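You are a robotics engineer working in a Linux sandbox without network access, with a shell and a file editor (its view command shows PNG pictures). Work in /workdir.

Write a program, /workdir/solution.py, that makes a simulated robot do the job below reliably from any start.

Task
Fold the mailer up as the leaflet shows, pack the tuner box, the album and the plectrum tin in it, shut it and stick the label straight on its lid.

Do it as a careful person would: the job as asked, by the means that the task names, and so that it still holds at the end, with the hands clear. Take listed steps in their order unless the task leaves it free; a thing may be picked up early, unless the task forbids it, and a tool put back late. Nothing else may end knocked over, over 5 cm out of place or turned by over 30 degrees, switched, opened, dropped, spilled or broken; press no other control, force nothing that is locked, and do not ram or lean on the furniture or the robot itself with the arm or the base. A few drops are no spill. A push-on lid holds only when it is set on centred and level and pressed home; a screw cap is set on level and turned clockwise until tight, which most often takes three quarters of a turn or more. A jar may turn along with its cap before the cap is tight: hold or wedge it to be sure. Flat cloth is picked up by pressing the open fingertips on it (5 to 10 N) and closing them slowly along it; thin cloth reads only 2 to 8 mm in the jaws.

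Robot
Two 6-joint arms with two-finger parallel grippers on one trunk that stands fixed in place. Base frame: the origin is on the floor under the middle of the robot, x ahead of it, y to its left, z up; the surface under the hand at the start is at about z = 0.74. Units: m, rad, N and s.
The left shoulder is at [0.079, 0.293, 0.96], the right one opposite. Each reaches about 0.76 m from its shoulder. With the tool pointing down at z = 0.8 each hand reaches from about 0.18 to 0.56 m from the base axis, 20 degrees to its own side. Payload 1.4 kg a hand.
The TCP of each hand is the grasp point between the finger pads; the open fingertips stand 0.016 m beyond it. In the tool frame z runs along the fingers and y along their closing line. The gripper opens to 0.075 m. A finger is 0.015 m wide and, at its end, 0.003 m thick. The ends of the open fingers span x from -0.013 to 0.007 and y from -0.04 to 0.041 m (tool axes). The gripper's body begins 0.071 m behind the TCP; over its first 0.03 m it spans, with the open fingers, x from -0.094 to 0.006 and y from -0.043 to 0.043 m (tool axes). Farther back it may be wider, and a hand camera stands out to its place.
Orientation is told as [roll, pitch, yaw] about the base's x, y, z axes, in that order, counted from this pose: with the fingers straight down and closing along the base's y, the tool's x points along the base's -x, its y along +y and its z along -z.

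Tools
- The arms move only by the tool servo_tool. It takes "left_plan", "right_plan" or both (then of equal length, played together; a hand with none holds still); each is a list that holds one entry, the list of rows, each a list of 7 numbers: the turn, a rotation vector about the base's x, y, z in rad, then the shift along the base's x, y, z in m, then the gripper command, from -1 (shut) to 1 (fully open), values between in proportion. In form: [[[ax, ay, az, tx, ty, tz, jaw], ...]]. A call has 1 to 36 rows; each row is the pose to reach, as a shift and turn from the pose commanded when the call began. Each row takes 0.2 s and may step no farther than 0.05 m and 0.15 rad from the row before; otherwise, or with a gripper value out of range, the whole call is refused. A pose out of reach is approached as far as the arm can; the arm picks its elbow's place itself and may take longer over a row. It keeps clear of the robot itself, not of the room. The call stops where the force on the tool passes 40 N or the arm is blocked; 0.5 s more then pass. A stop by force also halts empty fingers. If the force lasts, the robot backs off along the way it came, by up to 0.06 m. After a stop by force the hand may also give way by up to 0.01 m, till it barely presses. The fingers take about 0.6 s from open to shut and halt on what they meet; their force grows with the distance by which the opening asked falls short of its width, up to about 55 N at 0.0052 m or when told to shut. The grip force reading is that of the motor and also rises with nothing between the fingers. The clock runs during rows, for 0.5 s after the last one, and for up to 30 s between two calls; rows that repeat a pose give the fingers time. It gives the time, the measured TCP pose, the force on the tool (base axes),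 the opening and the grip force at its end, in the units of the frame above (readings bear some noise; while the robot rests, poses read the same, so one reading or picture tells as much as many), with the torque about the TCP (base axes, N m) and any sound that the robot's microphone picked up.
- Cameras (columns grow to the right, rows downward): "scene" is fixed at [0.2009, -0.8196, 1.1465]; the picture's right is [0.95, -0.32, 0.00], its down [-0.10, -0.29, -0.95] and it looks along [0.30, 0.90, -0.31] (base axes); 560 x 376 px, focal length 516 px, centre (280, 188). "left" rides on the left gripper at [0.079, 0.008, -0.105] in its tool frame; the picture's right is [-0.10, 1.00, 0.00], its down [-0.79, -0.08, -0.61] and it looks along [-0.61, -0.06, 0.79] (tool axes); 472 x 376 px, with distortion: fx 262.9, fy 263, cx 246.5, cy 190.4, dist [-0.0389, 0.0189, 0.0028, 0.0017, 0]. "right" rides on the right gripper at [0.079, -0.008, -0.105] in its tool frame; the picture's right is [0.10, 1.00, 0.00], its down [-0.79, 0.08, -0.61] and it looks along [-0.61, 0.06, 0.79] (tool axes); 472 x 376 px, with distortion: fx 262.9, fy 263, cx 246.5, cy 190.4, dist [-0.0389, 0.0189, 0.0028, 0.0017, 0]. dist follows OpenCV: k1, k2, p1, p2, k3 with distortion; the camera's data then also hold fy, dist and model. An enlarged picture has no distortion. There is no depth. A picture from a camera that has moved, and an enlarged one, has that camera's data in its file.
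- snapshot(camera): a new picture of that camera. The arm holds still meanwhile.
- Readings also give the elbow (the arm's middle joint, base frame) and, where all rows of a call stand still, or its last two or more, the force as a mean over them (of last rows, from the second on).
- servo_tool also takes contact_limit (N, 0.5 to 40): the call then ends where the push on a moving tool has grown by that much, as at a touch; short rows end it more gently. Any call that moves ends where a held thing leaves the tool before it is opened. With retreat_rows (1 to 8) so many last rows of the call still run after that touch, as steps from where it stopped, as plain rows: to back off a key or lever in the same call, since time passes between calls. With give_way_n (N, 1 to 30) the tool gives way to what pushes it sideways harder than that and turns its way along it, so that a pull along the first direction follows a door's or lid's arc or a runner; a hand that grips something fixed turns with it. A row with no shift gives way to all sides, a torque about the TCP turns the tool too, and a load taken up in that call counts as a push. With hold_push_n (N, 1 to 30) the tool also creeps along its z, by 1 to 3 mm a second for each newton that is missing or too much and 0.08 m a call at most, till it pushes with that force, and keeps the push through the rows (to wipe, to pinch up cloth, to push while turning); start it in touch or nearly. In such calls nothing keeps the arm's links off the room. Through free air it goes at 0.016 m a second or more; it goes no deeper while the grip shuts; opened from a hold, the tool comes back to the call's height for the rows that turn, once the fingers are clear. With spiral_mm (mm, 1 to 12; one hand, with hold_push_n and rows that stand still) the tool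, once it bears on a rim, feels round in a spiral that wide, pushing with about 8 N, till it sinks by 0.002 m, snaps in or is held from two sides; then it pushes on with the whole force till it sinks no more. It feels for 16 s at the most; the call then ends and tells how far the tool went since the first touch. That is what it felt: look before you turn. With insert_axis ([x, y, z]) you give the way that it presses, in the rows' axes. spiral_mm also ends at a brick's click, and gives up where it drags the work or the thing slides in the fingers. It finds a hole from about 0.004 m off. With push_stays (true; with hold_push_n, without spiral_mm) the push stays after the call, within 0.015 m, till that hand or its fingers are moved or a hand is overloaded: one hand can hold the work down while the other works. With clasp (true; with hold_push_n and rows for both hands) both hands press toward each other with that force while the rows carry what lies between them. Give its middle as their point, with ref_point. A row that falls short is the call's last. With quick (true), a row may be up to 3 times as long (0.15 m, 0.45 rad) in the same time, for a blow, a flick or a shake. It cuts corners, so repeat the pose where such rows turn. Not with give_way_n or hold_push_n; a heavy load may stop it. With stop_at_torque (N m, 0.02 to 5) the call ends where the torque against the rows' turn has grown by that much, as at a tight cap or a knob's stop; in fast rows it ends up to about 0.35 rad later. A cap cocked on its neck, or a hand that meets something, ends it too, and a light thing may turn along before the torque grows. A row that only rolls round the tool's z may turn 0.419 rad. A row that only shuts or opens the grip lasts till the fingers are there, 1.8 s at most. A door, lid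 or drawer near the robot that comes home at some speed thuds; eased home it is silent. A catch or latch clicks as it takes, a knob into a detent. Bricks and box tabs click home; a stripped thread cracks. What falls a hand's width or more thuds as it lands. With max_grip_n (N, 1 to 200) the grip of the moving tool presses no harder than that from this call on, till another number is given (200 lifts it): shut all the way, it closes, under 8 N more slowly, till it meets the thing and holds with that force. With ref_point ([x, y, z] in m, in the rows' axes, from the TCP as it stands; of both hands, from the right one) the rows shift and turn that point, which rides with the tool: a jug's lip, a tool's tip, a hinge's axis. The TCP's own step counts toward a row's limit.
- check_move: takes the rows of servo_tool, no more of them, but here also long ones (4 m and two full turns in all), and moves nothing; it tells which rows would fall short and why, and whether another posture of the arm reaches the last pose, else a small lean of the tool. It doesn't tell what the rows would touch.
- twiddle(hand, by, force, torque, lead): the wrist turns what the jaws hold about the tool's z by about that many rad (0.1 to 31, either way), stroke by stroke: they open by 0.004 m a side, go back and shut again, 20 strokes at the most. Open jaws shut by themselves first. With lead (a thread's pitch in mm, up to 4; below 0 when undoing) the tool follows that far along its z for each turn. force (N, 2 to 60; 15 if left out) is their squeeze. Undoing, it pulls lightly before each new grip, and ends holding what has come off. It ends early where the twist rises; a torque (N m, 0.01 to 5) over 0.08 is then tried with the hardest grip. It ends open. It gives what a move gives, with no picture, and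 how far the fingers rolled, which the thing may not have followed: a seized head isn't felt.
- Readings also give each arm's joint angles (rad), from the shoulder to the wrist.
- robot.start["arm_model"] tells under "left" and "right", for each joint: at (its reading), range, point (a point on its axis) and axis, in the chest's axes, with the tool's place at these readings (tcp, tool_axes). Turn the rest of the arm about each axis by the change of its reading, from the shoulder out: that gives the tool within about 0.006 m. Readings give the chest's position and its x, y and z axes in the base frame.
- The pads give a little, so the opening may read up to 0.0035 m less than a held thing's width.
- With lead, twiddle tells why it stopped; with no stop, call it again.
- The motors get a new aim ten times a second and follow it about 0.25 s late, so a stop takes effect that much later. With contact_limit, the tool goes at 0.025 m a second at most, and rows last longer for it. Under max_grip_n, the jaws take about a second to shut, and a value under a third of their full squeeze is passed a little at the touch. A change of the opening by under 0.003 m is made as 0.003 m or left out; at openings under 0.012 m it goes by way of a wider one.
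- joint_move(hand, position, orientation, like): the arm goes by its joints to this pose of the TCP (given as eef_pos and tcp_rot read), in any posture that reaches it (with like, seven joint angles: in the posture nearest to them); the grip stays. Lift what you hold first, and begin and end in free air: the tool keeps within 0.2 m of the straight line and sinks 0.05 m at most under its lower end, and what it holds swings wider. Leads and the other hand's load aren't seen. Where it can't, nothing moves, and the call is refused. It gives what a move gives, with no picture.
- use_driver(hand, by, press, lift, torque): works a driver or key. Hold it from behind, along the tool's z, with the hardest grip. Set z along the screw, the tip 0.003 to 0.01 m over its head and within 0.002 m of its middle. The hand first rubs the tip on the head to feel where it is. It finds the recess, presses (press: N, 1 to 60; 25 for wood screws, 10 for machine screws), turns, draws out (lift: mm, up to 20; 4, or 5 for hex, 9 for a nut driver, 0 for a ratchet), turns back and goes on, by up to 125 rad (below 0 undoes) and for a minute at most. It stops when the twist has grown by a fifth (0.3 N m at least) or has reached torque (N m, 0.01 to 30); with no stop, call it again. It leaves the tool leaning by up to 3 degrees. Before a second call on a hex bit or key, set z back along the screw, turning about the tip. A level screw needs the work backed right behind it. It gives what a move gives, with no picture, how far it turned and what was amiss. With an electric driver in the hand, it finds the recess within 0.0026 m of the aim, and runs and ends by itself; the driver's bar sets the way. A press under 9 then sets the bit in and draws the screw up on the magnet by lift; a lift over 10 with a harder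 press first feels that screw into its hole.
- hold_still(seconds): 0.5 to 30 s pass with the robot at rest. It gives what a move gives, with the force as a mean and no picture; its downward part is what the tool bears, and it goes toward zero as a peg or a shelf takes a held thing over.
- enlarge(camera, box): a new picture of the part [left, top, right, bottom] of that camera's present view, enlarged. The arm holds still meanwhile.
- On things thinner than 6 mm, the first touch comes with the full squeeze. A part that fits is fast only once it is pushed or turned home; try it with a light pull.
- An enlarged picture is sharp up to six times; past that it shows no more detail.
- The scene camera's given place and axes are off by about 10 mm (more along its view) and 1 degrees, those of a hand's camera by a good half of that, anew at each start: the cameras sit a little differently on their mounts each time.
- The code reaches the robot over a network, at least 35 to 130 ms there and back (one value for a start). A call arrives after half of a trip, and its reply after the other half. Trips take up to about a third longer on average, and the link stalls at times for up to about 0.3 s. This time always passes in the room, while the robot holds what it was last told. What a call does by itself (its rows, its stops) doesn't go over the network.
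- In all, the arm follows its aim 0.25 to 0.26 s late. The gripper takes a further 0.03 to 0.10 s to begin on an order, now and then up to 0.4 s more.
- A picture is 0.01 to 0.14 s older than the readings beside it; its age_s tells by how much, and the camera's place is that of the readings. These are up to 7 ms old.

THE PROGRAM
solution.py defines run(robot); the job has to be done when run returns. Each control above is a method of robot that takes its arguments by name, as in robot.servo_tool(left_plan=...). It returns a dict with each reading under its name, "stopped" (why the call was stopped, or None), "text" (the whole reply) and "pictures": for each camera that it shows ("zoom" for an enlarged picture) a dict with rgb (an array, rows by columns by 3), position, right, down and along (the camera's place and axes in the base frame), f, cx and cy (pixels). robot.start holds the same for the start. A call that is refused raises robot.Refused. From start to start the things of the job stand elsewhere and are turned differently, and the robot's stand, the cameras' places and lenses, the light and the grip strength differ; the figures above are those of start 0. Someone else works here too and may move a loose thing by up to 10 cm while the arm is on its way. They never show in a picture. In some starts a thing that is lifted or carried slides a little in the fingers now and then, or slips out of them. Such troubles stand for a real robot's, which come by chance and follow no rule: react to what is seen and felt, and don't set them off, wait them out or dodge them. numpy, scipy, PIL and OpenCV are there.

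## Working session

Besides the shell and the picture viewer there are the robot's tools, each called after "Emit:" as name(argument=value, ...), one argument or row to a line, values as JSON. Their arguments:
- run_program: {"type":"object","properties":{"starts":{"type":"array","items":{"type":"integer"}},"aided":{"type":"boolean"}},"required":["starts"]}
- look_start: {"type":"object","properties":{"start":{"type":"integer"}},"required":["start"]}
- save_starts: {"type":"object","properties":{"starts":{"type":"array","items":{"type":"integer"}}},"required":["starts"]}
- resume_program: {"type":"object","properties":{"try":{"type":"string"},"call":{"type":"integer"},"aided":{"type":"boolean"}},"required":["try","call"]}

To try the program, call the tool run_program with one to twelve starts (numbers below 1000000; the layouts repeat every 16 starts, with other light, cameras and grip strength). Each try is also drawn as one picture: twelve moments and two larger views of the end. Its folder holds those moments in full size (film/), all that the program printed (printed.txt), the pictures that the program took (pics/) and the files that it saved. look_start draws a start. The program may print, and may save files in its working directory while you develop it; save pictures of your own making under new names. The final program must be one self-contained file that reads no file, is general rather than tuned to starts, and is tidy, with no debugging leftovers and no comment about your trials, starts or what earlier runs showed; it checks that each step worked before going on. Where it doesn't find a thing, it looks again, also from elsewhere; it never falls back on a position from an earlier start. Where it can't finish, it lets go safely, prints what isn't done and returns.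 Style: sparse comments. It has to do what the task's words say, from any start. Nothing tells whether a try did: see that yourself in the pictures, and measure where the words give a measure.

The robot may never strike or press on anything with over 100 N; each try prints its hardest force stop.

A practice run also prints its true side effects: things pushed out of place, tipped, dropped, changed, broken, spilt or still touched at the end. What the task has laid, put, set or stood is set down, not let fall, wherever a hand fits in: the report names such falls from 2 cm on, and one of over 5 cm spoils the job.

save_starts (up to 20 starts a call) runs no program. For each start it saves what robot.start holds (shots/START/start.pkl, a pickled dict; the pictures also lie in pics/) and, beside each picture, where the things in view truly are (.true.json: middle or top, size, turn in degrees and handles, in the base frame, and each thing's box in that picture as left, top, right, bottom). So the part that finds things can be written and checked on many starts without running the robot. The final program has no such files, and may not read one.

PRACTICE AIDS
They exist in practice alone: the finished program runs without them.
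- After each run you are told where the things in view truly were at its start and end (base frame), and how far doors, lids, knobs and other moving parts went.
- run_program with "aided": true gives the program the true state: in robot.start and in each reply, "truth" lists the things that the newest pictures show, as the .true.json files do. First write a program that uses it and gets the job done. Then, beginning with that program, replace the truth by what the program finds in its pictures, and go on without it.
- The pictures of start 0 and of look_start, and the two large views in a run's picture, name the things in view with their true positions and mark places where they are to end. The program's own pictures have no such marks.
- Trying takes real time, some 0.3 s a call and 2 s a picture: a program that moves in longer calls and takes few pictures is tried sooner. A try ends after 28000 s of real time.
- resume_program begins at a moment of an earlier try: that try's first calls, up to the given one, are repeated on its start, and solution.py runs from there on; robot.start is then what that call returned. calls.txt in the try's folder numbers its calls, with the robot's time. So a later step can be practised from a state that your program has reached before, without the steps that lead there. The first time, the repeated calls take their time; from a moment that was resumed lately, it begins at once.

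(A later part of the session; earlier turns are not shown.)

```bash
cd /workdir; cat src/job.py
```

```text
class Job(Label):
    """The steps of the job. Each begins and ends with the hands clear, so that it can be done over."""

    def expect(self, **angles):
        self.angles.update(radians(**angles))

    def lock(self, **angles):
        self.expect(**angles)
        self.locked |= set(angles)

    def finish(self, *arms):
        self.park(*arms)
        self.look(0.012, **self.loose)

    def open_off(self, arm, opening=0.03, back=0.06):
        self.move({arm: [Way(push=NO_PUSH), Way(), Way()] * bool(arm.push.any()) + [Way(opening=opening)]}, hold=2)
        arm.lever = np.zeros(3)
        self.move({arm: Way(shift(arm.goal, -back * arm.goal[:3, 2]))})

    def steady(self, holder, *plans):
        """Takes the front wall and stands it upright; holds the mailer down by it if the other hand has plans."""
        plan = self.steady_plan(holder, np.vstack([NOTHING] + [p.swept() for p in plans]))
        self.approach(plan)
        self.follow(plan, (1, 2))
        self.move({holder: Way()}, hold=3)
        require(holder.width > 0.0008, "the front wall was missed")
        before = self.frame("front")
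        if "front" in self.locked:
            holder.lever = holder.goal[:3, :3].T @ (0.04 * self.way(1, 0) + 0.06 * Z)
        else:
            self.expect(front=FRONT)
        self.move({holder: Way(self.frame("front") @ inv(before) @ holder.goal, push=-STEADY * Z * bool(plans), speed=0.008)})
        if plans:
            holder.rest()
            self.move({holder: Way()})

    def take_station(self, edge=0.0):
        """Slides the mailer by its front wall to where it is handiest."""
        goal = self.best_station(self.edge - edge)
        distance, angle = gap(self.M, goal)
        if distance < 0.016 and angle < 5 * D:
            return
        arm = self.right if self.M[1, 3] < 0.04 else self.left
        self.steady(arm)
        for _ in range(3):
            self.move({arm: Way(goal @ inv(self.M) @ arm.goal, speed=0.012)})
            self.M = goal
            self.look(0.016)
            distance, angle = gap(self.M, goal)
            if distance < 0.009 and angle < 3 * D:
                break
        self.open_off(arm)
        self.park(arm)
        self.look(front=(66, 99))

    def prise_front(self):
        """Lifts the front wall's edge off the table; the left hand stays on the mailer."""
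        L, R = self.left, self.right
        prise = self.prise_plan(R, "front", (-0.129, -0.06), (-1, 0), 33)
        swept = np.vstack([prise.swept(), self.front_plan(R, 12).swept(slice(0, 11))])
        for _ in range(4):
            if self.degrees("front") < 5.5:
                self.take_edge(prise)
            hold = self.plan_hold(L, [(0.03, 0.02), (0.03, 0.05)], self.things(front=90 * D), swept, self.way(-1, 0) * 5)
            self.hold(hold)
            if self.degrees("front") < 5.5:
                self.move({R: Way(push=self.way(1, 0) * 12 - 26 * Z), L: Way(push=self.way(-1, 0) * 5 - HOLD * Z)})
                self.move({R: Way()}, hold=2, max_grip_n=18)
                for way in self.roll_edge(prise):
                    if R.width > 0.05:
                        self.move({R: way})
                        self.move({R: Way()}, max_grip_n=25)
                self.work(R, [Way(push=-HOLD * Z)])
                self.leave_edge(R)
                self.look(0.004, front=(0, 30))
            if self.degrees("front") >= 5.5:
                return hold
            self.let_up(hold)
        raise Failed("the front wall stays flat")

    def raise_front(self):
        L, R = self.left, self.right
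        self.loose = dict(front=(0, 105), fear_l=(-24, 9), fear_r=(-24, 9))
        if self.degrees("front") > 76:
            return
        hold = self.prise_front()
        plan = self.front_plan(R, self.degrees("front"), self.occupied(L))
        poses = self.approach(plan)
        self.land(R, poses[1])
        T = shift(poses[2], self.way(1, 0) * 0.002)
        T[2, 3] = R.at[2, 3] - 0.002
        self.move({R: Way(T, speed=0.004)})
        self.follow(plan, range(2, 11), 0.006)
        self.move({R: Way()}, hold=3)
        require(R.width > 0.0008, "the front wall was missed")
        self.let_up(hold)
        self.park(L)
        self.follow(plan, range(11, 16), 0.005)
        self.robot.hold_still(seconds=20)
        self.follow(plan, (14, 13, 12, 11))
        self.open_off(R)
        self.expect(front=87)
        self.finish(R)
        require(self.degrees("front") > 70, "the front wall doesn't stand")

    def lift_wing(self, plan):
        """Tips the mailer by its front wall, so that a fingertip gets under the lid's wing."""
        L, R = self.left, self.right
        poses = self.approach(plan)
        self.land(L, poses[1])
        down = R.goal
        self.move({R: Way(turn(self.way(1, 0), down[:3, 3], 1.5 * D) @ turn(self.way(0, 1), self.spot(0.316, 0), 7 * D) @ down, speed=0.01)})
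        T = poses[2].copy()
        T[2, 3] = L.at[2, 3] - 0.001
        self.move({L: Way(T, speed=0.005)})
        self.move({R: Way(down, speed=0.01)})
        self.open_off(R, 0.02)

    def raise_back(self):
        L, R = self.left, self.right
        self.loose = dict(back=(0, 105), lid=(-15, 24), wing_l=(-24, 24), bear_l=(-24, 9), bear_r=(-24, 9))
        if self.degrees("back") > 45:
            return
        self.take_station(0.05)
        plan = self.back_plan(L)
        swing = np.vstack([self.things(back=a * D) for a in (10, 45, 70, 90, 104)])
        hold = self.plan_hold(R, [(-0.01, 0.0), (-0.02, -0.015), (-0.028, -0.005)], swing, plan.swept(slice(0, 12)), self.way(1, 0) * 2)
        self.steady(R)
        self.lift_wing(plan)
        self.hold(hold, 15)
        before = self.M
        self.look(back=(0, 18), wing_l=(0, 30))
        plan.poses = [self.M @ inv(before) @ T for T in plan.poses]
        self.follow(plan, range(3, 11))
        self.move({L: Way()}, hold=3)
        require(L.width > 0.0008, "the lid's wing was missed")
        self.expect(back=105, wing_l=0)
        self.follow(plan, (11, 12))
        self.let_up(hold)
        self.park(R)
        self.follow(plan, range(13, 17))
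        self.robot.hold_still(seconds=30)
        self.follow(plan, (15, 14, 13, 12, 17), 0.01, False)
        self.open_off(L, 0.06, 0.07)
        self.expect(back=87, lid=0)
        self.finish(L)
        require(self.degrees("back") > 55, "the back wall doesn't stand")

    def fold_front_ears(self):
        self.loose = dict(front=(66, 96), fear_l=(-15, 111), fear_r=(-15, 111))
        self.take_station()
        arms = self.left, self.right
        first = self.front_ear_plan(self.left, self.front_ear_plan(self.right).swept(slice(2, 3)))
        plans = {self.left: first, self.right: self.front_ear_plan(self.right, first.swept(slice(6, 7)))}
        for a in arms:
            self.approach(plans[a])
            self.follow(plans[a], [1])
        self.move({a: Way(plans[a].poses[2], 0.0) for a in arms}, hold=3)
        require(all(a.width > 0.0008 for a in arms), "a front ear was missed")
        for a in arms:
            self.follow(plans[a], range(3, 10))
            self.robot.hold_still(seconds=4)
            self.follow(plans[a], (8, 7, 6))
        self.move({a: Way(opening=0.02) for a in arms}, hold=2)
        self.move({a: Way(shift(a.goal, -0.05 * a.goal[:3, 2])) for a in arms})
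        self.expect(fear_l=88, fear_r=88)
        self.finish(*arms)
        require(min(self.degrees("fear_l"), self.degrees("fear_r")) > 70, "the front ears aren't in")

    def fold_back_ear(self, arm):
        k, ear = arm.side, "bear_" + NAME[arm.side]
        self.loose = {"back": (51, 99), ear: (-15, 120)}
        if self.degrees(ear) > 78:
            return
        self.take_station()
        plan = self.back_ear_plan(arm)
        hold = self.plan_hold(self.other(arm), [(0.0, -k * 0.03), (0.0, -k * 0.05), (0.01, -k * 0.065)], self.things(), plan.swept(), self.way(0, k))
        self.approach(plan)
        self.hold(hold, 16)
        n = len(plan.Q)
        self.follow(plan, range(1, n))
        self.robot.hold_still(seconds=4)
        self.follow(plan, range(n - 2, max(n - 8, 0), -1), loaded=False)
        self.move({arm: Way(shift(arm.goal, -0.06 * arm.goal[:3, 2]))})
        self.expect(**{ear: 90})
        self.let_up(hold)
        self.finish(hold.arm, arm)
        require(self.degrees(ear) > 72, "a back ear isn't in")

    def stand_back(self, plan):
        arm = plan.arm
        self.approach(plan)
        self.follow(plan, (1, 2))
        self.move({arm: Way()}, hold=3)
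        require(arm.width > 0.0008, "the lid's wing was missed")
        self.follow(plan, (3, 4))
        self.robot.hold_still(seconds=15)
        self.follow(plan, (5, 6))
        self.expect(back=87)

    def get_under(self, plan):
        """Tips the mailer to get a finger under a side wall; moves the plan by as much as the mailer slid."""
        arm, k = plan.arm, plan.arm.side
        holder = self.other(arm)
        down, was = holder.goal, holder.at
        tip = turn(self.way(k, 0), self.spot(0, -k * 0.108), 4.5 * D) @ turn(self.way(0, 1), self.spot(0.0665, 0), 4 * D)
        self.follow(plan, [1])
        self.move({holder: [Way(push=NO_PUSH), Way(tip @ down, speed=0.004)]})
        self.follow(plan, [2], 0.005)
        self.move({holder: [Way(down, speed=0.004), Way(push=-STEADY * Z)], arm: Way(plan.poses[3], push=plan.aims[3].push, speed=0.004)})
        slid = shift(turn(Z, was[:3, 3], logr(holder.at[:3, :3] @ was[:3, :3].T)[2]), (holder.at - was)[:3, 3] * [1, 1, 0])
        plan.poses, self.M = [slid @ T for T in plan.poses], slid @ self.M

    def crimp_side(self, plan, clicks):
        """Squeezes the inner wall flat, then strokes and wrings it down until its tabs click; gives the wall's place."""
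        arm, between_pads = plan.arm, [0, 0, -0.025]
        self.follow(plan, [-3], 0.005)
        self.follow(plan, [-2], 0.005, max_grip_n=200)
        self.move({arm: Way()}, hold=4)
        for _ in range(3):
            if arm.width > 0.012:  # the tabs drag on the floor
                self.move({arm: Way(shift(arm.goal, 0.004 * Z), speed=0.002)}, hold=3)
        require(0.005 < arm.width < 0.014, "a side wall was missed")
        self.move({arm: Way()}, hold=2, max_grip_n=14)
        self.move({arm: [Way(push=-10 * Z), Way(plan.poses[-1], speed=0.002)]})
        self.move({arm: Way(push=NO_PUSH)})
        arm.rest()
        T, wall = arm.goal, app(arm.at, between_pads)
        self.move({arm: Way(opening=0.02)}, hold=1, max_grip_n=200)
        for angle in (10, 13, 16, 18):
            if self.clicks == clicks:
                self.move({arm: Way(opening=0.0)}, hold=4)
                self.move({arm: Way(turn(self.way(arm.side, 0), app(T, between_pads), angle * D) @ T, push=-10 * Z, speed=0.003)}, hold=2)
                wall = app(arm.at, between_pads)
                self.move({arm: [Way(push=NO_PUSH), Way(opening=0.02), Way(), Way(), Way(), Way(T)]})
        require(self.clicks > clicks, "a side wall didn't click home")
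        return wall

    def press_top(self, arm, wall):
        """Presses the shut fingertips on top of a side wall, near its inner edge, so that its tabs go fully home."""
        top = pose(arm.goal[:3, :3], [*wall[:2], TABLE + 0.066])

        def press(inward):
            T = shift(top, inward * self.way(0, -arm.side))
            self.land(arm, T)
            self.move({arm: Way(push=-8 * Z)}, hold=1)
            met = arm.at[2, 3] > TABLE + 0.057
            if met:
                self.move({arm: Way(push=-27 * Z)}, hold=2, again=0)
            self.lift_off(arm, shift(T, 0.02 * Z))
            return met
        self.move({arm: [Way(opening=0.026), Way(), Way(shift(top, 0.012 * Z), speed=0.015), Way(opening=0.0)]}, hold=2)
        press(0.007 if press(0.0025) else -0.002)

    def fold_side(self, arm):
        holder, n = self.other(arm), NAME[arm.side]
        outer, top, inner = "outer_" + n, "top_" + n, "inner_" + n
        self.loose = {outer: (0, 93), top: (0, 102), inner: (0, 111)}
        self.take_station()
        begun = self.degrees(outer) > 30 and self.degrees(top) + self.degrees(inner) > 60
        plan = self.side_plan(arm, begun)
        if "back" in self.locked:
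            self.steady(holder, plan)
        else:
            self.loose.update(back=(51, 99), lid=(-15, 24))
            upright = self.upright_plan(arm)
            self.steady(holder, plan, upright)
            self.stand_back(upright)
        self.approach(plan)
        clicks = self.clicks
        if not begun:
            self.get_under(plan)
            self.follow(plan, range(3, 9), 0.005)
            self.expect(**{outer: 87, top: 6, inner: 6})
            self.look(0.004, **{outer: (0, 93)})
            require(self.degrees(outer) > 55, "a side wall slipped off the finger")
        self.follow(plan, range(1 if begun else 9, len(plan.Q) - 3), 0.005)
        self.expect(**{outer: 90, top: 77, inner: 101})
        self.press_top(arm, self.crimp_side(plan, clicks))
        self.lock(front=89, back=89.5, **{outer: 89.6, top: 88, inner: 91.5, "fear_" + n: 89.6, "bear_" + n: 89.6})
        self.open_off(holder)
        self.finish(holder, arm)

    def fold_tuck(self, arm):
        holder = self.other(arm)
        self.loose = dict(lid=(-24, 15), tuck=(0, 111))
        if self.degrees("tuck") > 50:
            return
        self.take_station()
        self.steady(holder, self.tuck_plan(arm))
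        plan = self.tuck_plan(arm)
        self.approach(plan)
        self.follow(plan, (1, 2))
        self.move({arm: Way()}, hold=3)
        require(arm.width > 0.0008, "the tuck flap was missed")
        self.follow(plan, range(3, 9))
        self.robot.hold_still(seconds=5)
        self.follow(plan, (7, 6, 5, 9, 10))
        self.expect(tuck=66)
        self.park(arm)
        self.open_off(holder)
        self.finish(holder)
        require(self.degrees("tuck") > 50, "the tuck flap doesn't stay folded")

    def crimp_tuck(self, arm):
        self.loose = dict(lid=(-15, 24), tuck=(48, 111))
        plan = self.crimp_plan(arm)
        self.approach(plan)
        self.follow(plan, range(1, 7), 0.005)
        self.robot.hold_still(seconds=3)
        self.follow(plan, (7, 8))
        self.expect(tuck=83)
        self.finish(arm)
        require(self.degrees("tuck") > 72, "the tuck flap doesn't stay folded")

    def fold_wing(self, arm):
        wing, holder = "wing_" + NAME[arm.side], self.other(arm)
        self.loose = {"lid": (-24, 24), wing: (-9, 129)}
        self.take_station()
        self.steady(holder, self.wing_plan(arm))
        plan = self.wing_plan(arm)
        self.approach(plan)
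        self.follow(plan, range(1, 13), 0.006)
        self.robot.hold_still(seconds=3)
        self.follow(plan, [13])
        self.expect(**{wing: 95})
        self.park(arm)
        self.open_off(holder)
        self.finish(holder)
        require(self.degrees(wing) > 78, "a wing of the lid doesn't stay folded")

    def back_up(self, plan):
        """Sets the fingertips against the foot of the back wall, so that the mailer can't slide away."""
        arm, u = plan.arm, self.way(1, 0)
        _, down, near = self.approach(plan)
        self.land(arm, down)
        self.move({arm: Way(push=-2 * Z - 1.5 * u)})
        for _ in range(4):
            short = (near - arm.at)[:3, 3] @ u
            if short < -0.001:
                self.move({arm: Way(shift(arm.goal, short * u), speed=0.003)})
        self.move({arm: Way(push=-10 * Z - 2.5 * u)})

    def close_lid(self):
        self.loose = dict(lid=(-12, 96), tuck=(51, 111))
        if self.degrees("lid") < 75:
            self.take_station()
            pairs = []
            for arm in (self.left, self.right):
                stop = self.stop_plan(self.other(arm))
                plan = self.close_plan(arm, stop.swept(slice(1, 2)))
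                pairs.append((plan, self.stop_plan(stop.arm, plan.swept())))
            plan, stop = min(pairs, key=lambda p: p[0].cost + p[1].cost)
            arm = plan.arm
            self.back_up(stop)
            self.approach(plan)
            for k in range(1, len(plan.Q)):
                self.move({arm: Way(plan.poses[k], plan.aims[k].opening, plan.aims[k].push, 0.005)})
            self.lift_off(arm, shift(arm.goal, 0.06 * Z))
            self.expect(lid=90, tuck=90)
            self.park(arm)
            self.let_up(stop)
            self.finish(stop.arm)
            require(self.degrees("lid") > 75, "the lid isn't shut")
        home = any(self.dab(self.left, [(-0.05, 0.0)], 0.0, force) < 0.006 for force in (12, 18, 24))
        self.expect(lid=90, tuck=89)
        self.finish(self.left)
        require(home and self.degrees("lid") > 77, "the lid isn't shut")
        self.lock(lid=90.8, tuck=88.7, wing_l=92, wing_r=92)
        self.look()

    def let_go(self):
        """Sets down what is carried, opens both hands and takes them away."""
        for arm in self.arms.values():
            if np.abs(arm.q - PARK).max() < 0.2 or self.peeled and arm is self.right:
                continue
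            arm.lever = np.zeros(3)
            self.move({arm: Way(push=NO_PUSH)})
            arm.rest(False)
            if arm is self.carrier:
                self.land(arm, pose(arm.goal[:3, :3], [*arm.goal[:2, 3], TABLE + 0.006]))
            self.move({arm: Way(opening=min(max(arm.width + 0.02, 0.03), 0.075))}, hold=2, max_grip_n=200)
            self.move({arm: Way(shift(arm.goal, 0.02 * Z - 0.04 * arm.goal[:3, 2]))})
        self.carrier = None
        self.park(self.left, *[self.right] * (not self.peeled))

    def attempt(self, step, *args):
        """Does a step, and does it over where it fails; gives the trouble that remains."""
        trouble = None
        for _ in range(4):
            try:
                if trouble:
                    self.let_go()
                    if self.M is not None:
                        self.look(0.024, **self.loose)
                self.loose = {}
                return step(*args)
            except (Failed, self.robot.Refused) as e:
                trouble = e
        return trouble

    def steps(self):
        L, R = self.left, self.right
        return [("find the blank", self.survey), ("find the things", self.overview), ("make room", self.make_room),
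                ("raise the front wall", self.raise_front), ("raise the back wall", self.raise_back),
                ("fold the front ears in", self.fold_front_ears),
                ("fold the left back ear in", self.fold_back_ear, L), ("fold the right back ear in", self.fold_back_ear, R),
                ("lock the left side", self.fold_side, L), ("lock the right side", self.fold_side, R),
                ("pack the tuner box", self.pack, "tuner box", -0.043, 0.0), ("pack the album", self.pack, "album", -0.04, 0.018),
                ("pack the plectrum tin", self.pack, "plectrum tin", 0.046, 0.0),
                ("fold the tuck flap", self.fold_tuck, L), ("crease the tuck flap", self.crimp_tuck, L),
                ("fold the left wing", self.fold_wing, L), ("fold the right wing", self.fold_wing, R),
                ("shut the lid", self.close_lid), ("stick the label on", self.stick_label), ("smooth the label", self.smooth_label)]
```

```bash
cd /workdir; cat src/hands.py src/world.py
```

```text
PARK = np.array([17, -24, 92, 82, 76, -86]) * D  # high to the side, with the camera on the work
HOLD = 20.0  # N with which a hand holds the mailer down


def ramp(x, xs, ys):
    return float(np.interp(x, xs, ys))


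class Hands(World):
    """Planned moves among the things on the table."""

    def __init__(self, robot):
        super().__init__(robot)
        self.fixed = NOTHING  # points of the label feeder
        self.items, self.label = {}, None
        self.carrier = None  # the arm that holds an item
        self.peeled = False  # whether the right hand holds the label
        self.pinches = 0  # how often it has reached for it

    def other(self, arm):
        return self.right if arm is self.left else self.left

    def degrees(self, name):
        return self.angles[name] / D

    def spot(self, u, v, z=0.0):
        return app(self.M, [u, v, z])

    def way(self, u, v, z=0.0):
        return self.M[:3, :3] @ unit([u, v, z])

    def frame(self, name, **angles):
        return self.M @ panel_poses({**self.angles, **angles})[name]

    def things(self, skip=(), **angles):
        poses = panel_poses({**self.angles, **angles})
        card = [app(self.M @ poses[n], P) for n, P in PANEL_POINTS.items() if n not in skip]
        P = np.vstack(card + [self.fixed] * ("feeder" not in skip) + [item.points() for n, item in self.items.items() if n not in skip])
        return P[P[:, 2] > TABLE + 0.005]

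    def occupied(self, arm):
        """The points that an arm's motors are told to take up."""
        return arm_points(arm, motor_angles(arm, arm.q_goal[None], arm.push)[0], arm.opening)

    def travel(self, arm, q, opening=None, room=0.025):
        """Goes to a posture through free air."""
        opening = arm.opening if opening is None else opening
        for _ in range(3):
            self.resync(arm)
            Q, _ = route(arm, arm.q_goal, q, max(opening, arm.opening, arm.width), self.things(), self.occupied(self.other(arm)), room)
            done = self.move({arm: [Way(arm.chain.fk(p), opening, NO_PUSH, 0.035) for p in between(Q, 2)[1:]]}, again=0)
            if done and gap(arm.at, arm.goal)[0] < 0.017:
                return
        raise Failed("the way was blocked")

    def park(self, *arms):
        for a in arms:
            if np.abs(a.q - PARK).max() > 0.1:
                self.travel(a, PARK)

    def watch(self, arm, point, way, distance):
        """Points a hand's camera at a place, along that way."""
        camera = nudge(self.lenses[arm.name].on_hand, arm.mount)
        ray = camera[:3, :3] @ unit([0, -0.25, 1])
        aim = Aim(point, camera[:3, 3] + distance * ray, [(ray, unit(way), 6)], 0.075, things=self.things(),
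                  other=self.occupied(self.other(arm)), firm=0.1, room=0.04, touch=False)
        self.travel(arm, self.plan(arm, [[aim]], 1).Q[0], 0.075)

    def land(self, arm, T):
        """Comes down from just above T until the tips rest on what lies there."""
        self.move({arm: Way(shift(T, 0.009 * Z), speed=0.005)})
        self.settle(arm)
        self.move({arm: Way(shift(T, -0.004 * Z), speed=0.003)})
        arm.rest()

    def lift_off(self, arm, T):
        self.move({arm: Way(push=NO_PUSH)})
        arm.rest()
        self.move({arm: Way(T, speed=0.02)})

    def let_up(self, hold):
        self.lift_off(hold.arm, hold.poses[0])

    def plan_hold(self, arm, spots, things, other, brace=NO_PUSH):
        """Where and how a hand can press the mailer down, clear of the other hand's work."""
        choices, lean = [], self.way(0.15, -0.5 * arm.side, -1)
        for p in spots:
            down = Aim(self.spot(*p, THICK), leans=[(Z, lean, 2)], push=brace - HOLD * Z, things=things, other=other)
            above = Aim(down.at + 0.03 * Z - 0.02 * lean, leans=down.leans, things=self.things(), touch=False, room=0.01)
            choices.append([above, down])
        return self.plan(arm, choices, 8)

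    def hold(self, plan, force=HOLD):
        arm = plan.arm
        self.travel(arm, plan.Q[0], 0.0)
        self.land(arm, plan.poses[1])
        self.move({arm: Way(push=-force * Z)})

    def work(self, arm, ways, **options):
        """Moves one hand; if the other holds the mailer down, it leans against the push."""
        holder = self.other(arm)
        if holder.push[2] > -5:
            return self.move({arm: ways}, **options)
        push, brace = arm.push, []
        for w in ways:
            push = push if w.push is None else np.asarray(w.push, float)
            brace.append(Way(push=holder.push * Z - 0.75 * push * [1, 1, 0]))
        return self.move({arm: ways, holder: brace}, **options)

    def sight(self, arm):
        """Where this hand's camera sees the mailer."""
        view = self.picture(arm.name)
        fit = Fit([view], self.M, self.angles, self.locked)
        fit.refine((14, 9, 5, 3, 3), {n: 4 * D for n, a in self.angles.items() if a > 0.3}, 0.015)
        near = app(inv(self.M), arm.at[:3, 3]) * [1, 1, 0]
        seen = shift(fit.M, app(view.T @ fit.camera(0) @ fit.M, near) - app(fit.M, near))
        if fit.share < 0.35:
            return self.look(0.016).M
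        self.M = fit.M
        return seen

    def approach(self, plan):
        """Goes to a plan's first posture and gives its poses, moved to where this hand sees the mailer."""
        arm = plan.arm
        self.travel(arm, plan.Q[0], plan.aims[0].opening)
        self.settle(arm, tol=0.002, tries=2)
        moved = self.sight(arm) @ inv(plan.M)
        distance, angle = gap(moved @ plan.poses[1], plan.poses[1])
        require(distance < 0.03 and angle < 12 * D, "the mailer has moved")
        plan.poses, plan.M = [moved @ T for T in plan.poses], moved @ plan.M
        return plan.poses

    def plan(self, arm, choices, smooth):
        plan = Plan(arm, choices, smooth=smooth)
        plan.M = self.M
        return plan

    def follow(self, plan, keys, speed=0.008, loaded=True, **options):
        ways = [Way(plan.poses[k], plan.aims[k].opening, plan.aims[k].push * loaded, speed) for k in keys]
        return self.work(plan.arm, ways, **options)


class Failed(Exception):
    """A step could not be done."""


def require(condition, trouble):
    if not condition:
        raise Failed(trouble)


STAND = np.array(slab(-0.12, 0.15, -0.42, 0.42, 0.835) + slab(-0.12, 0.15, -0.42, 0.42, 0.895))


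class World(Body):
    """The robot with its cameras and what it knows of the mailer."""

    def __init__(self, robot):
        super().__init__(robot)
        self.M = None  # the mailer's floor on the table
        self.angles = dict.fromkeys(PANELS, 0.0)
        self.locked = set()  # the hinges that can no longer move
        self.loose = {}  # the ranges of the hinges that the present step may move
        self.scene_fix = np.zeros(6)
        self.lenses = {c: self.view_of(c, pic) for c, pic in robot.start["pictures"].items()}

    def picture(self, camera, box=None):
        r = self.robot.snapshot(camera=camera) if box is None else self.robot.enlarge(camera=camera, box=box)
        return self.view_of(camera, next(iter(r["pictures"].values())))

    def view_of(self, camera, pic):
        view = View(pic)
        view.arm = self.arms.get(camera)
        view.nominal = view.T
        if view.arm:
            view.on_hand, view.width = inv(view.arm.reported) @ view.T, view.arm.width
            view.q = view.arm.q - view.arm.zero
        self.place_view(view)
        return view

    def place_view(self, view):
        arm = view.arm
        view.T = arm.chain.fk(view.q + arm.zero) @ nudge(view.on_hand, arm.mount) if arm else nudge(view.nominal, self.scene_fix)
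        view.blocked[:] = 0
        for a in self.arms.values():
            hand, links = a.solids()
            block(view, hand[:-2] if a is arm else hand + links, 5)
        if not arm:
            block(view, [STAND])

    def zoom(self, camera, points, margin=0.02):
        """An enlarged picture that takes in these points; None if the camera faces elsewhere."""
        full, arm = self.lenses[camera], self.arms.get(camera)
        Q = app(inv(arm.at @ nudge(full.on_hand, arm.mount) if arm else nudge(full.nominal, self.scene_fix)), np.array(points))
        px = full.project(Q)
        shown = (Q[:, 2] > 0.03) & np.all((px > 0) & (px < full.size), 1)
        if shown.mean() < 0.25:
            return None
        px = px[shown]
        half = np.ptp(px, axis=0) / 2 + margin / Q[shown, 2].mean() * full.f[0]
        half = min(max(np.max(half / full.size), 0.085), 0.5) * full.size
        mid = np.clip((px.max(0) + px.min(0)) / 2, half, full.size - half)
        return self.picture(camera, None if half[0] > 0.45 * full.size[0] else [int(v) for v in (*(mid - half), *(mid + half))])

    def views(self, points, margin=0.03):
        return [v for v in (self.zoom(c, points, margin) for c in self.lenses) if v]

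    def look(self, step=0.008, **ranges):
        """Brings the mailer's place and angles up to date; ranges are those of the hinges that may have moved."""
        reach = [self.corners(**{n: r[k] * D for n, r in ranges.items()}) for k in (0, 1)]
        fit = Fit(self.views(np.vstack(reach + [self.corners()])), self.M, self.angles, self.locked).run(ranges, step)
        if fit.share < 0.5:
            wide = Fit([self.picture(c) for c in self.lenses], self.M, self.angles, self.locked)
            wide.search_round()
            fit = max(fit, wide.run(ranges), key=lambda f: f.share)
        self.M, self.angles = fit.M, fit.angles
        return fit

    def corners(self, **angles):
        return np.vstack([app(T, P) for T, P in zip(frames(self.M, {**self.angles, **angles}), OUTLINES)])

    def calibrate(self, sights):
        """Joint zero errors of both arms and the blank's place, from hand pictures of the flat blank."""
        M0 = self.M

        def unpack(x):
            return nudge(M0, [x[0], x[1], x[2], 0, 0, x[3]]), {self.left: x[4:10], self.right: x[10:16]}

        weights = []
        for view, C, cov in sights:
            tip = app(inv(C) @ inv(view.on_hand), [0, 0, -0.1])
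            G = np.block([[np.eye(3), np.cross(np.eye(3), tip)], [np.zeros((3, 3)), np.eye(3)]])
            noise = G @ np.diag([0.0008] * 3 + [0.003] * 3) ** 2 @ G.T
            weights.append(np.linalg.cholesky(np.linalg.inv(cov + noise)).T)
        scale = np.r_[0.05, 0.05, 0.001, 0.2, [0.025] * 12, [0.004] * 6]

        def mount(arm, x):
            turned = x[16:19] if arm is self.left else x[19:22]
            m = arm.mount + np.r_[0, 0, 0, turned]
            m[:3] -= np.cross(turned, [0, 0, 0.13])
            return m

        def res(x):
            M, zero = unpack(x)
            e = []
            for (view, C, _), W in zip(sights, weights):
                T = view.arm.chain.fk(view.q + zero[view.arm]) @ nudge(view.on_hand, mount(view.arm, x))
                E = inv(C) @ inv(T) @ M
                e.append(W @ np.r_[E[:3, 3], logr(E[:3, :3])])
            return np.r_[np.concatenate(e), x / scale]
        r = least_squares(res, np.zeros(22), loss="soft_l1", x_scale=scale)
        self.M, zero = unpack(r.x)
        return zero, {a: mount(a, r.x) for a in zero}

    def survey(self):
        """Finds the blank and calibrates the arms and cameras on it."""
        L, R = self.left, self.right
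        self.move({a: Way(self.home(a), 0.075) for a in (L, R)})
        sights, views = [], {L: [], R: []}
        for a in (R, L):
            self.move({a: Way(tool([-0.25, -0.25 * a.side, -1], [-1, 0.35 * a.side, 0], [0.35, 0.04 * a.side, 0.93]))})
            views[a].append(self.picture(a.name))
            view = views[a][0]
            a.mount = fit_mount(views[a])
            self.place_view(view)
            C, cov, share = fit_view(view, inv(view.T) @ find_blank(view), {})
            if share > 0.4:
                sights.append((view, C, cov))
            self.move({a: Way(self.home(a))})
        require(sights, "the blank was not found")
        M = sights[0][0].T @ sights[0][1]
        self.M = pose(rv(Z * np.arctan2(M[1, 0], M[0, 0])), [*M[:2, 3], TABLE])
        for a in (R, L):
            s = a.side
            for z, x, p in (([0.1, -0.2, -1], [-1, 0.1, 0], [0.03, 0.10, 0.10]), ([0.3, -0.3, -1], [-0.1, 1, 0], [0.0, -0.03, 0.10]),
                            ([0.5, -0.6, -1], [0.4, 1, 0], [0.1, 0.02, 0.13]), ([0, -0.7, -1], [-1, 0.2, 0], [0.06, 0.03, 0.10]),
                            ([-0.1, 0.1, -1], [-0.5, -1, 0], [0.0, 0.16, 0.11])):
                flip = [1, s, 1]
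                place = app(self.M, np.multiply(p, flip))
                place[:2] = max(place[0], 0.33), s * max(s * place[1], -0.05)
                T = tool(np.multiply(z, flip), np.multiply(x, flip), place)
                if a.chain.ik(T, margin=0.08)[1] > 1e-3:
                    continue
                self.move({a: Way(T)})
                view = self.picture(a.name)
                views[a].append(view)
                C, cov, share = fit_view(view, inv(view.T) @ self.M, {})
                if share < 0.5:
                    C, cov, share = fit_view(view, inv(view.T) @ find_blank(view), {})
                if share > 0.45:
                    sights.append((view, C, cov))
            self.move({a: Way(self.home(a))})
            a.mount = fit_mount(views[a])
        zero, mount = self.calibrate(sights)
        for a in (L, R):
            a.zero, a.mount = zero[a], mount[a]
            a.read(self.reply)
            a.rest()
        self.calibrate_scene()

    def calibrate_scene(self):
        view = self.zoom("scene", self.corners(), 0.04)
        best = (0, None)
        for C0 in (inv(view.T) @ self.M, inv(view.T) @ find_blank(view)):
            C, _, share = fit_view(view, C0, {}, sigma=(0.03, 0.03))
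            best = max(best, (share, C), key=lambda b: b[0])
        if best[0] > 0.3:
            E = inv(view.nominal) @ self.M @ inv(best[1])
            self.scene_fix = np.r_[E[:3, 3], logr(E[:3, :3])]

    def home(self, a):
        return tool([0, 0, -1], [-1, 0.3 * a.side, 0], [0.33, 0.27 * a.side, 0.95])
```

```bash
cd /workdir; cut -c1-230 runs/097_start71/log.txt | sed -n 1,120p; cat tr.sh
```

```text
== 1 find the blank | call 30 t 53 | (0.357 -0.152 -17)
     item tuner box 0.9385489 0.45
     item album 1.0435985 0.66
     item plectrum tin 1.1727467 0.67
     label 1.7374532
     labelfit 0.67 [  0.5  -2.4 -17.2   1.7]
== 2 find the things | call 44 t 92 | (0.357 -0.152 -17)
     item plectrum tin 1.2029889 0.4
     item plectrum tin 1.2384357 0.37
     item tuner box 1.0847818 0.59
     item tuner box 1.0084891 0.45
     item album 0.9826343 0.76
     item album 1.0185183 0.55
  look 134 3 share 0.87 moved [  7. -18.] -0.1 err [0. 1.] -0.2 
  look 154 3 share 0.86 moved [ 1. -2.] 0.6 err [-0.4  0.7] 0.5 
== 3 make room | call 154 t 310 | (0.368 0.019 -1)
  look 184 3 share 0.82 moved [ 3. -3.] -0.1 err [-1.2  0.8] 0.6 front 0/0.1(0.9)
  look 216 3 share 0.82 moved [ 4. -4.] -0.2 err [-1.6  1.3] -0.1 front 0/0.2(1.0)
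    sight 233 r 0.77 [-7.9 -0.8  1.2]
  look 255 3 share 0.85 moved [ 2. -5.] -0.3 err [-1.7  0.6] -0.0 front 0/0.0(0.9)
  look 281 3 share 0.81 moved [ 3. -4.] -0.3 err [-1.2  1.3] 0.2 front -1/0.0(1.0)
  FAILED: the front wall stays flat
  look 294 3 share 0.86 moved [ 1. -0.] 0.0 err [0. 1.] 0.2 front -2/None(1.0) fear_l 0/0.2(0.9) fear_r 0/0.1(0.9)
    sight 310 r 0.79 [10.1  0.   0.2]
    sight 323 r 0.82 [-7.   0.5  1.1]
  look 349 3 share 0.82 moved [ 3. -4.] -0.2 err [-2.  1.] 0.1 front 0/0.0(1.0)
    sight 366 r 0.81 [-10.2   0.4   1.3]
  look 392 3 share 0.80 moved [ 3. -4.] -0.5 err [-1.6  0.7] 0.2 front 0/0.2(1.0)
  look 419 3 share 0.80 moved [ 3. -4.] -0.4 err [-1.2  1.1] 0.3 front 0/0.3(1.0)
    sight 436 r 0.76 [-8.2  0.7  1.4]
  look 460 3 share 0.80 moved [ 2. -3.] -0.4 err [-2.   1.1] 0.5 front 0/0.0(1.0)
  FAILED: the front wall stays flat
  look 473 3 share 0.85 moved [1. 0.] -0.0 err [-0.7  1.5] 0.4 front -1/None(1.0) fear_l 1/0.4(0.9) fear_r 0/0.6(0.9)
    plan front_plan r 1 [18 18  2  1  1  1  1  1  2  0  1  0  0  0  0  3]
  look 501 3 share 0.81 moved [ 3. -4.] -0.3 err [-1.8  0.8] 0.6 front 0/0.4(1.0)
  look 531 3 share 0.81 moved [ 3. -3.] -0.3 err [-1.5  1. ] -0.2 front 0/0.0(1.0)
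  look 561 3 share 0.81 moved [ 3. -4.] -0.4 err [-1.4  0.5] -0.1 front 0/0.6(1.0)
    sight 578 r 0.8 [-8.  -0.3  1.8]
  !! call 584 right hand out of reach, approached as far as the arm can: row 4 (row 4: the arm would meet the robot's body; short by 0.006 m and 0.017 rad)
    sight 591 r 0.83 [ 8.3 -0.2  0.8]
  look 613 3 share 0.80 moved [ 4. -4.] -0.3 err [-1.8  0.7] -0.2 front 0/0.0(1.0)
  FAILED: the front wall stays flat
  look 626 3 share 0.84 moved [1. 1.] 0.0 err [-0.7  1.4] -0.2 front -1/None(1.0) fear_l 0/0.3(0.9) fear_r 0/0.6(0.9)
    plan front_plan r 1 [16 15  2  1  0  1  1  1  2  0  1  0  0  0  0  4]
    sight 642 r 0.69 [-6.9  2.2  0.9]
  !! call 645 right hand out of reach, approached as far as the arm can: row 1 (row 1: the arm would meet the robot's body; short by 0.012 m and 0.035 rad)
  !! call 646 right hand out of reach, approached as far as the arm can: row 4 (row 4: the arm would meet the robot's body; short by 0.005 m and 0.017 rad)
  !! call 647 right hand out of reach, approached as far as the arm can: row 3 (row 3: the arm would meet the robot's body; short by 0.008 m and 0.017 rad)
  !! call 660 right hand out of reach, approached as far as the arm can: row 6 (row 6: the arm would meet the robot's body; short by 0.005 m and 0.017 rad)
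    sight 667 r 0.72 [ 9.1 -0.4  0.1]
  FAILED: a flap's edge was not caught
STOPPED at 3 raise the front wall a flap's edge was not caught
#!/bin/bash
# tr.sh run from to hand keys : compact trace
python3 - "$@" <<'E'
import sys,re,glob
r,a,b,h=sys.argv[1:5]; keys=sys.argv[5].split(',') if len(sys.argv)>5 else []
f=glob.glob('/workdir/runs/%s/trace.txt'%r)[0]
for l in open(f):
    n,s=l.split()[:2]
    if int(a)<=int(n)<=int(b) and s in h:
        d=eval(l[l.index('{'):].replace('np.float64','')); t=re.sub(r'(cmd|q) \[[^]]*\] ?','',l[:l.index('{')]); t=re.sub(r'\s+',' ',t).replace('[ ','[').replace('. ',' ').replace('.]',']')
        print(t,' '.join('%s=%s'%(k,d[k]) for k in keys if k in d))
E
```

```bash
cd /workdir; ./tr.sh 097_start71 155 216 lr box,front | cut -c1-200; echo; sed -n 155,185p runs/097_start71/calls.txt | cut -c1-150
```

```text
155 r goal [-95.9 -60 31.5] at [-97.5 -61 30.6] push [0 0 0] F [-1.4 -1.8 1.6] w 0.0748  box=[0.4, -0.7, -0.5, 0.0]
156 r goal [-95.9 -60 31.5] at [-94.2 -57 31.1] push [0 0 0] F [0.7 -0.4 0.6] w 0.0748  box=[0.4, -0.7, -0.5, 0.0]
157 r goal [-95.9 -60 31.5] at [-96.9 -61 29.4] push [0 0 0] F [0.5 1.8 -0.7] w 0.0748  box=[0.4, -0.7, -0.5, 0.0]
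159 r goal [-96.1 -59.7 12.5] at [-96.6 -58.5 11.1] push [0 0 0] F [-0.5 -2.4 0.9] w 0.0748  box=[4.1, -4.2, -0.7, 0.0]
160 r goal [-96.1 -59.7 12.5] at [-96.1 -59.4 11 ] push [0 0 0] F [1.3 3.1 -1.2] w 0.0748  box=[4.1, -4.2, -0.7, 0.0]
161 r goal [-96.1 -59.7 12.5] at [-96.9 -61.4 10.8] push [0 0 0] F [1.2 1.8 -1.7] w 0.0748  box=[4.1, -4.2, -0.7, 0.0]
162 r goal [-96.1 -59.7 12.5] at [-97.2 -60.3 11.3] push [0 0 0] F [0.4 -0.8 -1.7] w 0.0748  box=[4.1, -4.2, -0.7, 0.0]
163 r goal [-96.1 -59.7 -0.5] at [-96.5 -59.2 4.8] push [0 0 0] F [-1.4 0.1 5.9] w 0.0748  box=[4.1, -4.2, -0.7, 0.0]
164 r goal [-96.5 -59.2 4.8] at [-95.3 -56.9 6.3] push [2.5 -0 -20 ] F [-2.6 -1.5 17.7] w 0.0745  box=[4.1, -4.2, -0.7, 0.0]
165 r goal [-96.5 -59.2 4.8] at [-94.9 -56.6 6.2] push [2.5 -0 -20 ] F [-3.2 -1 20.3] w 0.0735  box=[4.1, -4.2, -0.7, 0.0]
166 l goal [27.4 58.8 50.7] at [22.8 62.7 46 ] push [0 0 0] F [-1.9 1.2 0.8] w 0.0  box=[4.1, -4.2, -0.7, 0.0]
167 l goal [30 50.1 12 ] at [30.1 51.4 10.3] push [0 0 0] F [-2.6 0.1 1.2] w 0.0  box=[4.1, -4.2, -0.7, 0.0]
168 l goal [30 50.1 12 ] at [30.2 50.9 9.7] push [0 0 0] F [2.6 0.5 -0.9] w 0.0  box=[4.1, -4.2, -0.7, 0.0]
169 l goal [30 50.1 12 ] at [28.2 51.4 8.9] push [0 0 0] F [2.4 0.8 -1.4] w 0.0  box=[4.1, -4.2, -0.7, 0.0]
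170 l goal [30 50.1 12 ] at [29 50.1 10.4] push [0 0 0] F [-0.1 -0.3 -0.7] w 0.0  box=[4.1, -4.2, -0.7, 0.0]
171 l goal [30 50.1 -1 ] at [30.4 49.1 0.8] push [0 0 0] F [-2.3 0.7 1.3] w 0.0  box=[4.1, -4.2, -0.7, 0.0]
172 l goal [30.4 49.1 0.8] at [32.4 48 4.6] push [0 0 -20] F [1.5 0.6 20.9] w 0.0  box=[4.1, -4.2, -0.7, 0.0]
173 r goal [-94.9 -56.6 6.2] at [-94 -58.1 6.5] push [12 -0 -26] F [-15.9 -3.3 24.8] w 0.0733  box=[4.1, -4.2, -0.7, 0.0]
173 l goal [30.4 49.1 0.8] at [30.5 48.5 4.7] push [-5 0 -20] F [5.3 -0 19.5] w 0.0  box=[4.1, -4.2, -0.7, 0.0]
174 r goal [-94.9 -56.6 6.2] at [-93.9 -57.9 6.6] push [12 -0 -26] F [-13.8 -4.4 24.8] w 0.0731  box=[4.1, -4.2, -0.7, 0.0] front=0.8
175 r goal [-94.6 -56.4 11.9] at [-93.9 -56.6 12.2] push [12 -0 -26] F [-13.1 -2.6 27.3] w 0.0725  box=[4.1, -4.2, -0.7, 0.0] front=10.6
176 r goal [-94.6 -56.4 11.9] at [-94.1 -56.5 12.4] push [12 -0 -26] F [-12.7 -2.1 26.3] w 0.072  box=[4.1, -4.2, -0.7, 0.0] front=10.9
177 r goal [-93.5 -56.5 17.5] at [-78 -55.7 12.8] push [12 -0 -26] F [-9.8 -2.1 24.3] w 0.0399  box=[4.1, -4.2, -0.7, 0.0]
178 r goal [-93.5 -56.5 17.5] at [-58.6 -52.6 7.9] push [12 -0 -26] F [-4.9 -1.9 20.3] w 0.0  box=[4.1, -4.2, -0.7, 0.0]
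179 r goal [-93.5 -56.5 17.5] at [-59.5 -49.7 7.8] push [0 0 -20] F [4.8 -0.2 18.6] w 0.0  box=[4.1, -4.2, -0.7, 0.0]
179 l goal [30.4 49.1 0.8] at [32.6 47.9 4.6] push [0 0 -20] F [1 -0.1 22.4] w 0.0  box=[4.1, -4.2, -0.7, 0.0]
180 r goal [-93.5 -56.5 17.5] at [-96.2 -59.4 18.6] push [0 0 0] F [0.4 0.2 5.7] w 0.0748  box=[4.1, -4.2, -0.7, 0.0]
181 r goal [-96.2 -59.4 48.6] at [-91.2 -51.5 51.9] push [0 0 0] F [0.6 0.7 -0.4] w 0.075  box=[4.1, -4.2, -0.7, 0.0]
185 l goal [27.5 52.6 0.8] at [27.2 52.1 0.9] push [0 0 0] F [0.8 0.4 3 ] w 0.0  box=[1.3, -0.7, -0.6, 0.0]
186 l goal [24.4 62.3 50.7] at [22.8 63.7 48.4] push [0 0 0] F [2.3 -0.1 -1.1] w 0.0  box=[1.3, -0.7, -0.6, 0.0]
187 r goal [-95.3 -59.7 31.5] at [-98.9 -63.6 28.9] push [0 0 0] F [-0.1 -0.2 0.7] w 0.075  box=[1.3, -0.7, -0.6, 0.0]
188 r goal [-95.3 -59.7 31.5] at [-94.3 -61.7 29.5] push [0 0 0] F [-1.4 -0.6 -0.4] w 0.075  box=[1.3, -0.7, -0.6, 0.0]
189 r goal [-95.3 -59.7 31.5] at [-94.6 -59 30.4] push [0 0 0] F [0.1 -0.4 -1.7] w 0.075  box=[1.3, -0.7, -0.6, 0.0]
191 r goal [-96 -59.6 12.1] at [-95.8 -61.2 10.5] push [0 0 0] F [-1.2 -2.2 0.7] w 0.075  box=[4.2, -5.0, -1.1, 0.0]
192 r goal [-96 -59.6 12.1] at [-96.1 -57.9 11.4] push [0 0 0] F [-0.2 -1.9 1.3] w 0.075  box=[4.2, -5.0, -1.1, 0.0]
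193 r goal [-96 -59.6 12.1] at [-96.8 -61.2 10.7] push [0 0 0] F [0.7 0.9 -0.6] w 0.075  box=[4.2, -5.0, -1.1, 0.0]
194 r goal [-96 -59.6 12.1] at [-97.2 -62.4 10.5] push [0 0 0] F [-0.1 -0.1 -1.3] w 0.075  box=[4.2, -5.0, -1.1, 0.0]
195 r goal [-96 -59.6 -0.9] at [-95.6 -58.8 4.7] push [0 0 0] F [-1.9 1.1 7.3] w 0.075  box=[4.2, -5.0, -1.1, 0.0]
196 r goal [-95.6 -58.8 4.7] at [-94.3 -56.1 6 ] push [2.5 -0 -20 ] F [-3.4 -2.4 17.7] w 0.075  box=[4.2, -5.0, -1.1, 0.0]
197 r goal [-95.6 -58.8 4.7] at [-94 -55.7 5.9] push [2.5 -0 -20 ] F [-3.9 -0.6 18.9] w 0.0741  box=[5.2, -5.0, -0.1, 0.0] front=0.8
198 l goal [27.4 58.8 50.7] at [21.9 60.4 47.6] push [0 0 0] F [-2.8 0.9 0.3] w 0.0  box=[5.2, -5.0, -0.1, 0.0] front=0.8
199 l goal [30 50.1 12 ] at [30.1 51.1 10.6] push [0 0 0] F [-2.4 0.4 1 ] w 0.0  box=[5.2, -5.0, -0.1, 0.0] front=0.8
200 l goal [30 50.1 12 ] at [30.9 51.1 10 ] push [0 0 0] F [-1.8 -0.6 1 ] w 0.0  box=[5.2, -5.0, -0.1, 0.0] front=0.8
201 l goal [30 50.1 12 ] at [28.2 50.8 9.4] push [0 0 0] F [0.7 0.2 -0.9] w 0.0  box=[5.2, -5.0, -0.1, 0.0] front=0.8
202 l goal [30 50.1 12 ] at [31.3 50.8 10.1] push [0 0 0] F [-0.1 -0.9 -1 ] w 0.0  box=[5.2, -5.0, -0.1, 0.0] front=0.8
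203 l goal [30 50.1 -1 ] at [34.7 49.4 1.2] push [0 0 0] F [-1.5 0.7 1.9] w 0.0  box=[5.2, -5.0, -0.1, 0.0] front=0.8
204 l goal [34.7 49.4 1.2] at [37.6 49.2 4.6] push [0 0 -20] F [-1.2 -0.5 21.8] w 0.0  box=[5.2, -5.0, -0.1, 0.0] front=0.8
205 r goal [-94 -55.7 5.9] at [-93.2 -57.1 6.3] push [12 -0 -26] F [-13.8 -3.8 24.4] w 0.0739  box=[5.2, -5.0, -0.1, 0.0] front=1.0
205 l goal [34.7 49.4 1.2] at [34.7 48.4 4.9] push [-5 0 -20] F [4.8 1 21.3] w 0.0  box=[5.2, -5.0, -0.1, 0.0] front=1.0
206 r goal [-94 -55.7 5.9] at [-93.1 -57 6.3] push [12 -0 -26] F [-14.1 -2.9 24 ] w 0.0737  box=[5.2, -5.0, -0.1, 0.0] front=1.0
207 r goal [-93.7 -55.5 11.6] at [-93 -55.9 11.9] push [12 -0 -26] F [-13.7 -1.9 26.9] w 0.0733  box=[5.2, -5.0, -0.1, 0.0] front=10.2
208 r goal [-93.7 -55.5 11.6] at [-93.1 -55.8 12.3] push [12 -0 -26] F [-13.5 -2.2 27.1] w 0.0731  box=[5.2, -5.0, -0.1, 0.0] front=10.8
209 r goal [-92.5 -55.7 17.3] at [-69 -54 10.5] push [12 -0 -26] F [-5 -2 23.8] w 0.0241  box=[5.2, -5.0, -0.1, 0.0]
210 r goal [-92.5 -55.7 17.3] at [-59.6 -52.4 8.6] push [12 -0 -26] F [-6.4 -1.8 21.2] w 0.0042  box=[5.2, -5.0, -0.1, 0.0]
211 r goal [-92.5 -55.7 17.3] at [-58.2 -49.2 8 ] push [0 0 -20] F [5.4 -2.4 17.3] w 0.0  box=[5.2, -5.0, -0.1, 0.0]
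211 l goal [34.7 49.4 1.2] at [37.1 48.4 4.7] push [0 0 -20] F [0.6 1.4 22.2] w 0.0  box=[5.2, -5.0, -0.1, 0.0]
212 r goal [-92.5 -55.7 17.3] at [-94.4 -58.4 18.6] push [0 0 0] F [0.8 0.9 6.6] w 0.0748  box=[5.2, -5.0, -0.1, 0.0]
213 r goal [-94.4 -58.4 48.6] at [-89.6 -52.6 50.2] push [0 0 0] F [0.5 -0.5 -1.7] w 0.075  box=[5.2, -5.0, -0.1, 0.0]

155 320.4 s servo_tool
156 321.2 s servo_tool
157 322.0 s servo_tool
158 322.1 s snapshot
159 323.6 s servo_tool
160 324.4 s servo_tool
161 325.2 s servo_tool
162 326.0 s servo_tool
163 327.6 s servo_tool
164 329.8 s servo_tool
165 336.0 s servo_tool
166 343.7 s servo_tool
167 345.9 s servo_tool
168 346.7 s servo_tool
169 347.5 s servo_tool
170 348.3 s servo_tool
171 349.9 s servo_tool
172 351.9 s servo_tool
173 353.3 s servo_tool
174 354.5 s servo_tool
175 355.8 s servo_tool
176 356.6 s servo_tool
177 358.3 s servo_tool
178 359.9 s servo_tool
179 361.5 s servo_tool
180 363.5 s servo_tool
181 364.5 s servo_tool
182 364.6 s enlarge
183 364.7 s snapshot
184 364.8 s snapshot
185 367.2 s servo_tool
```

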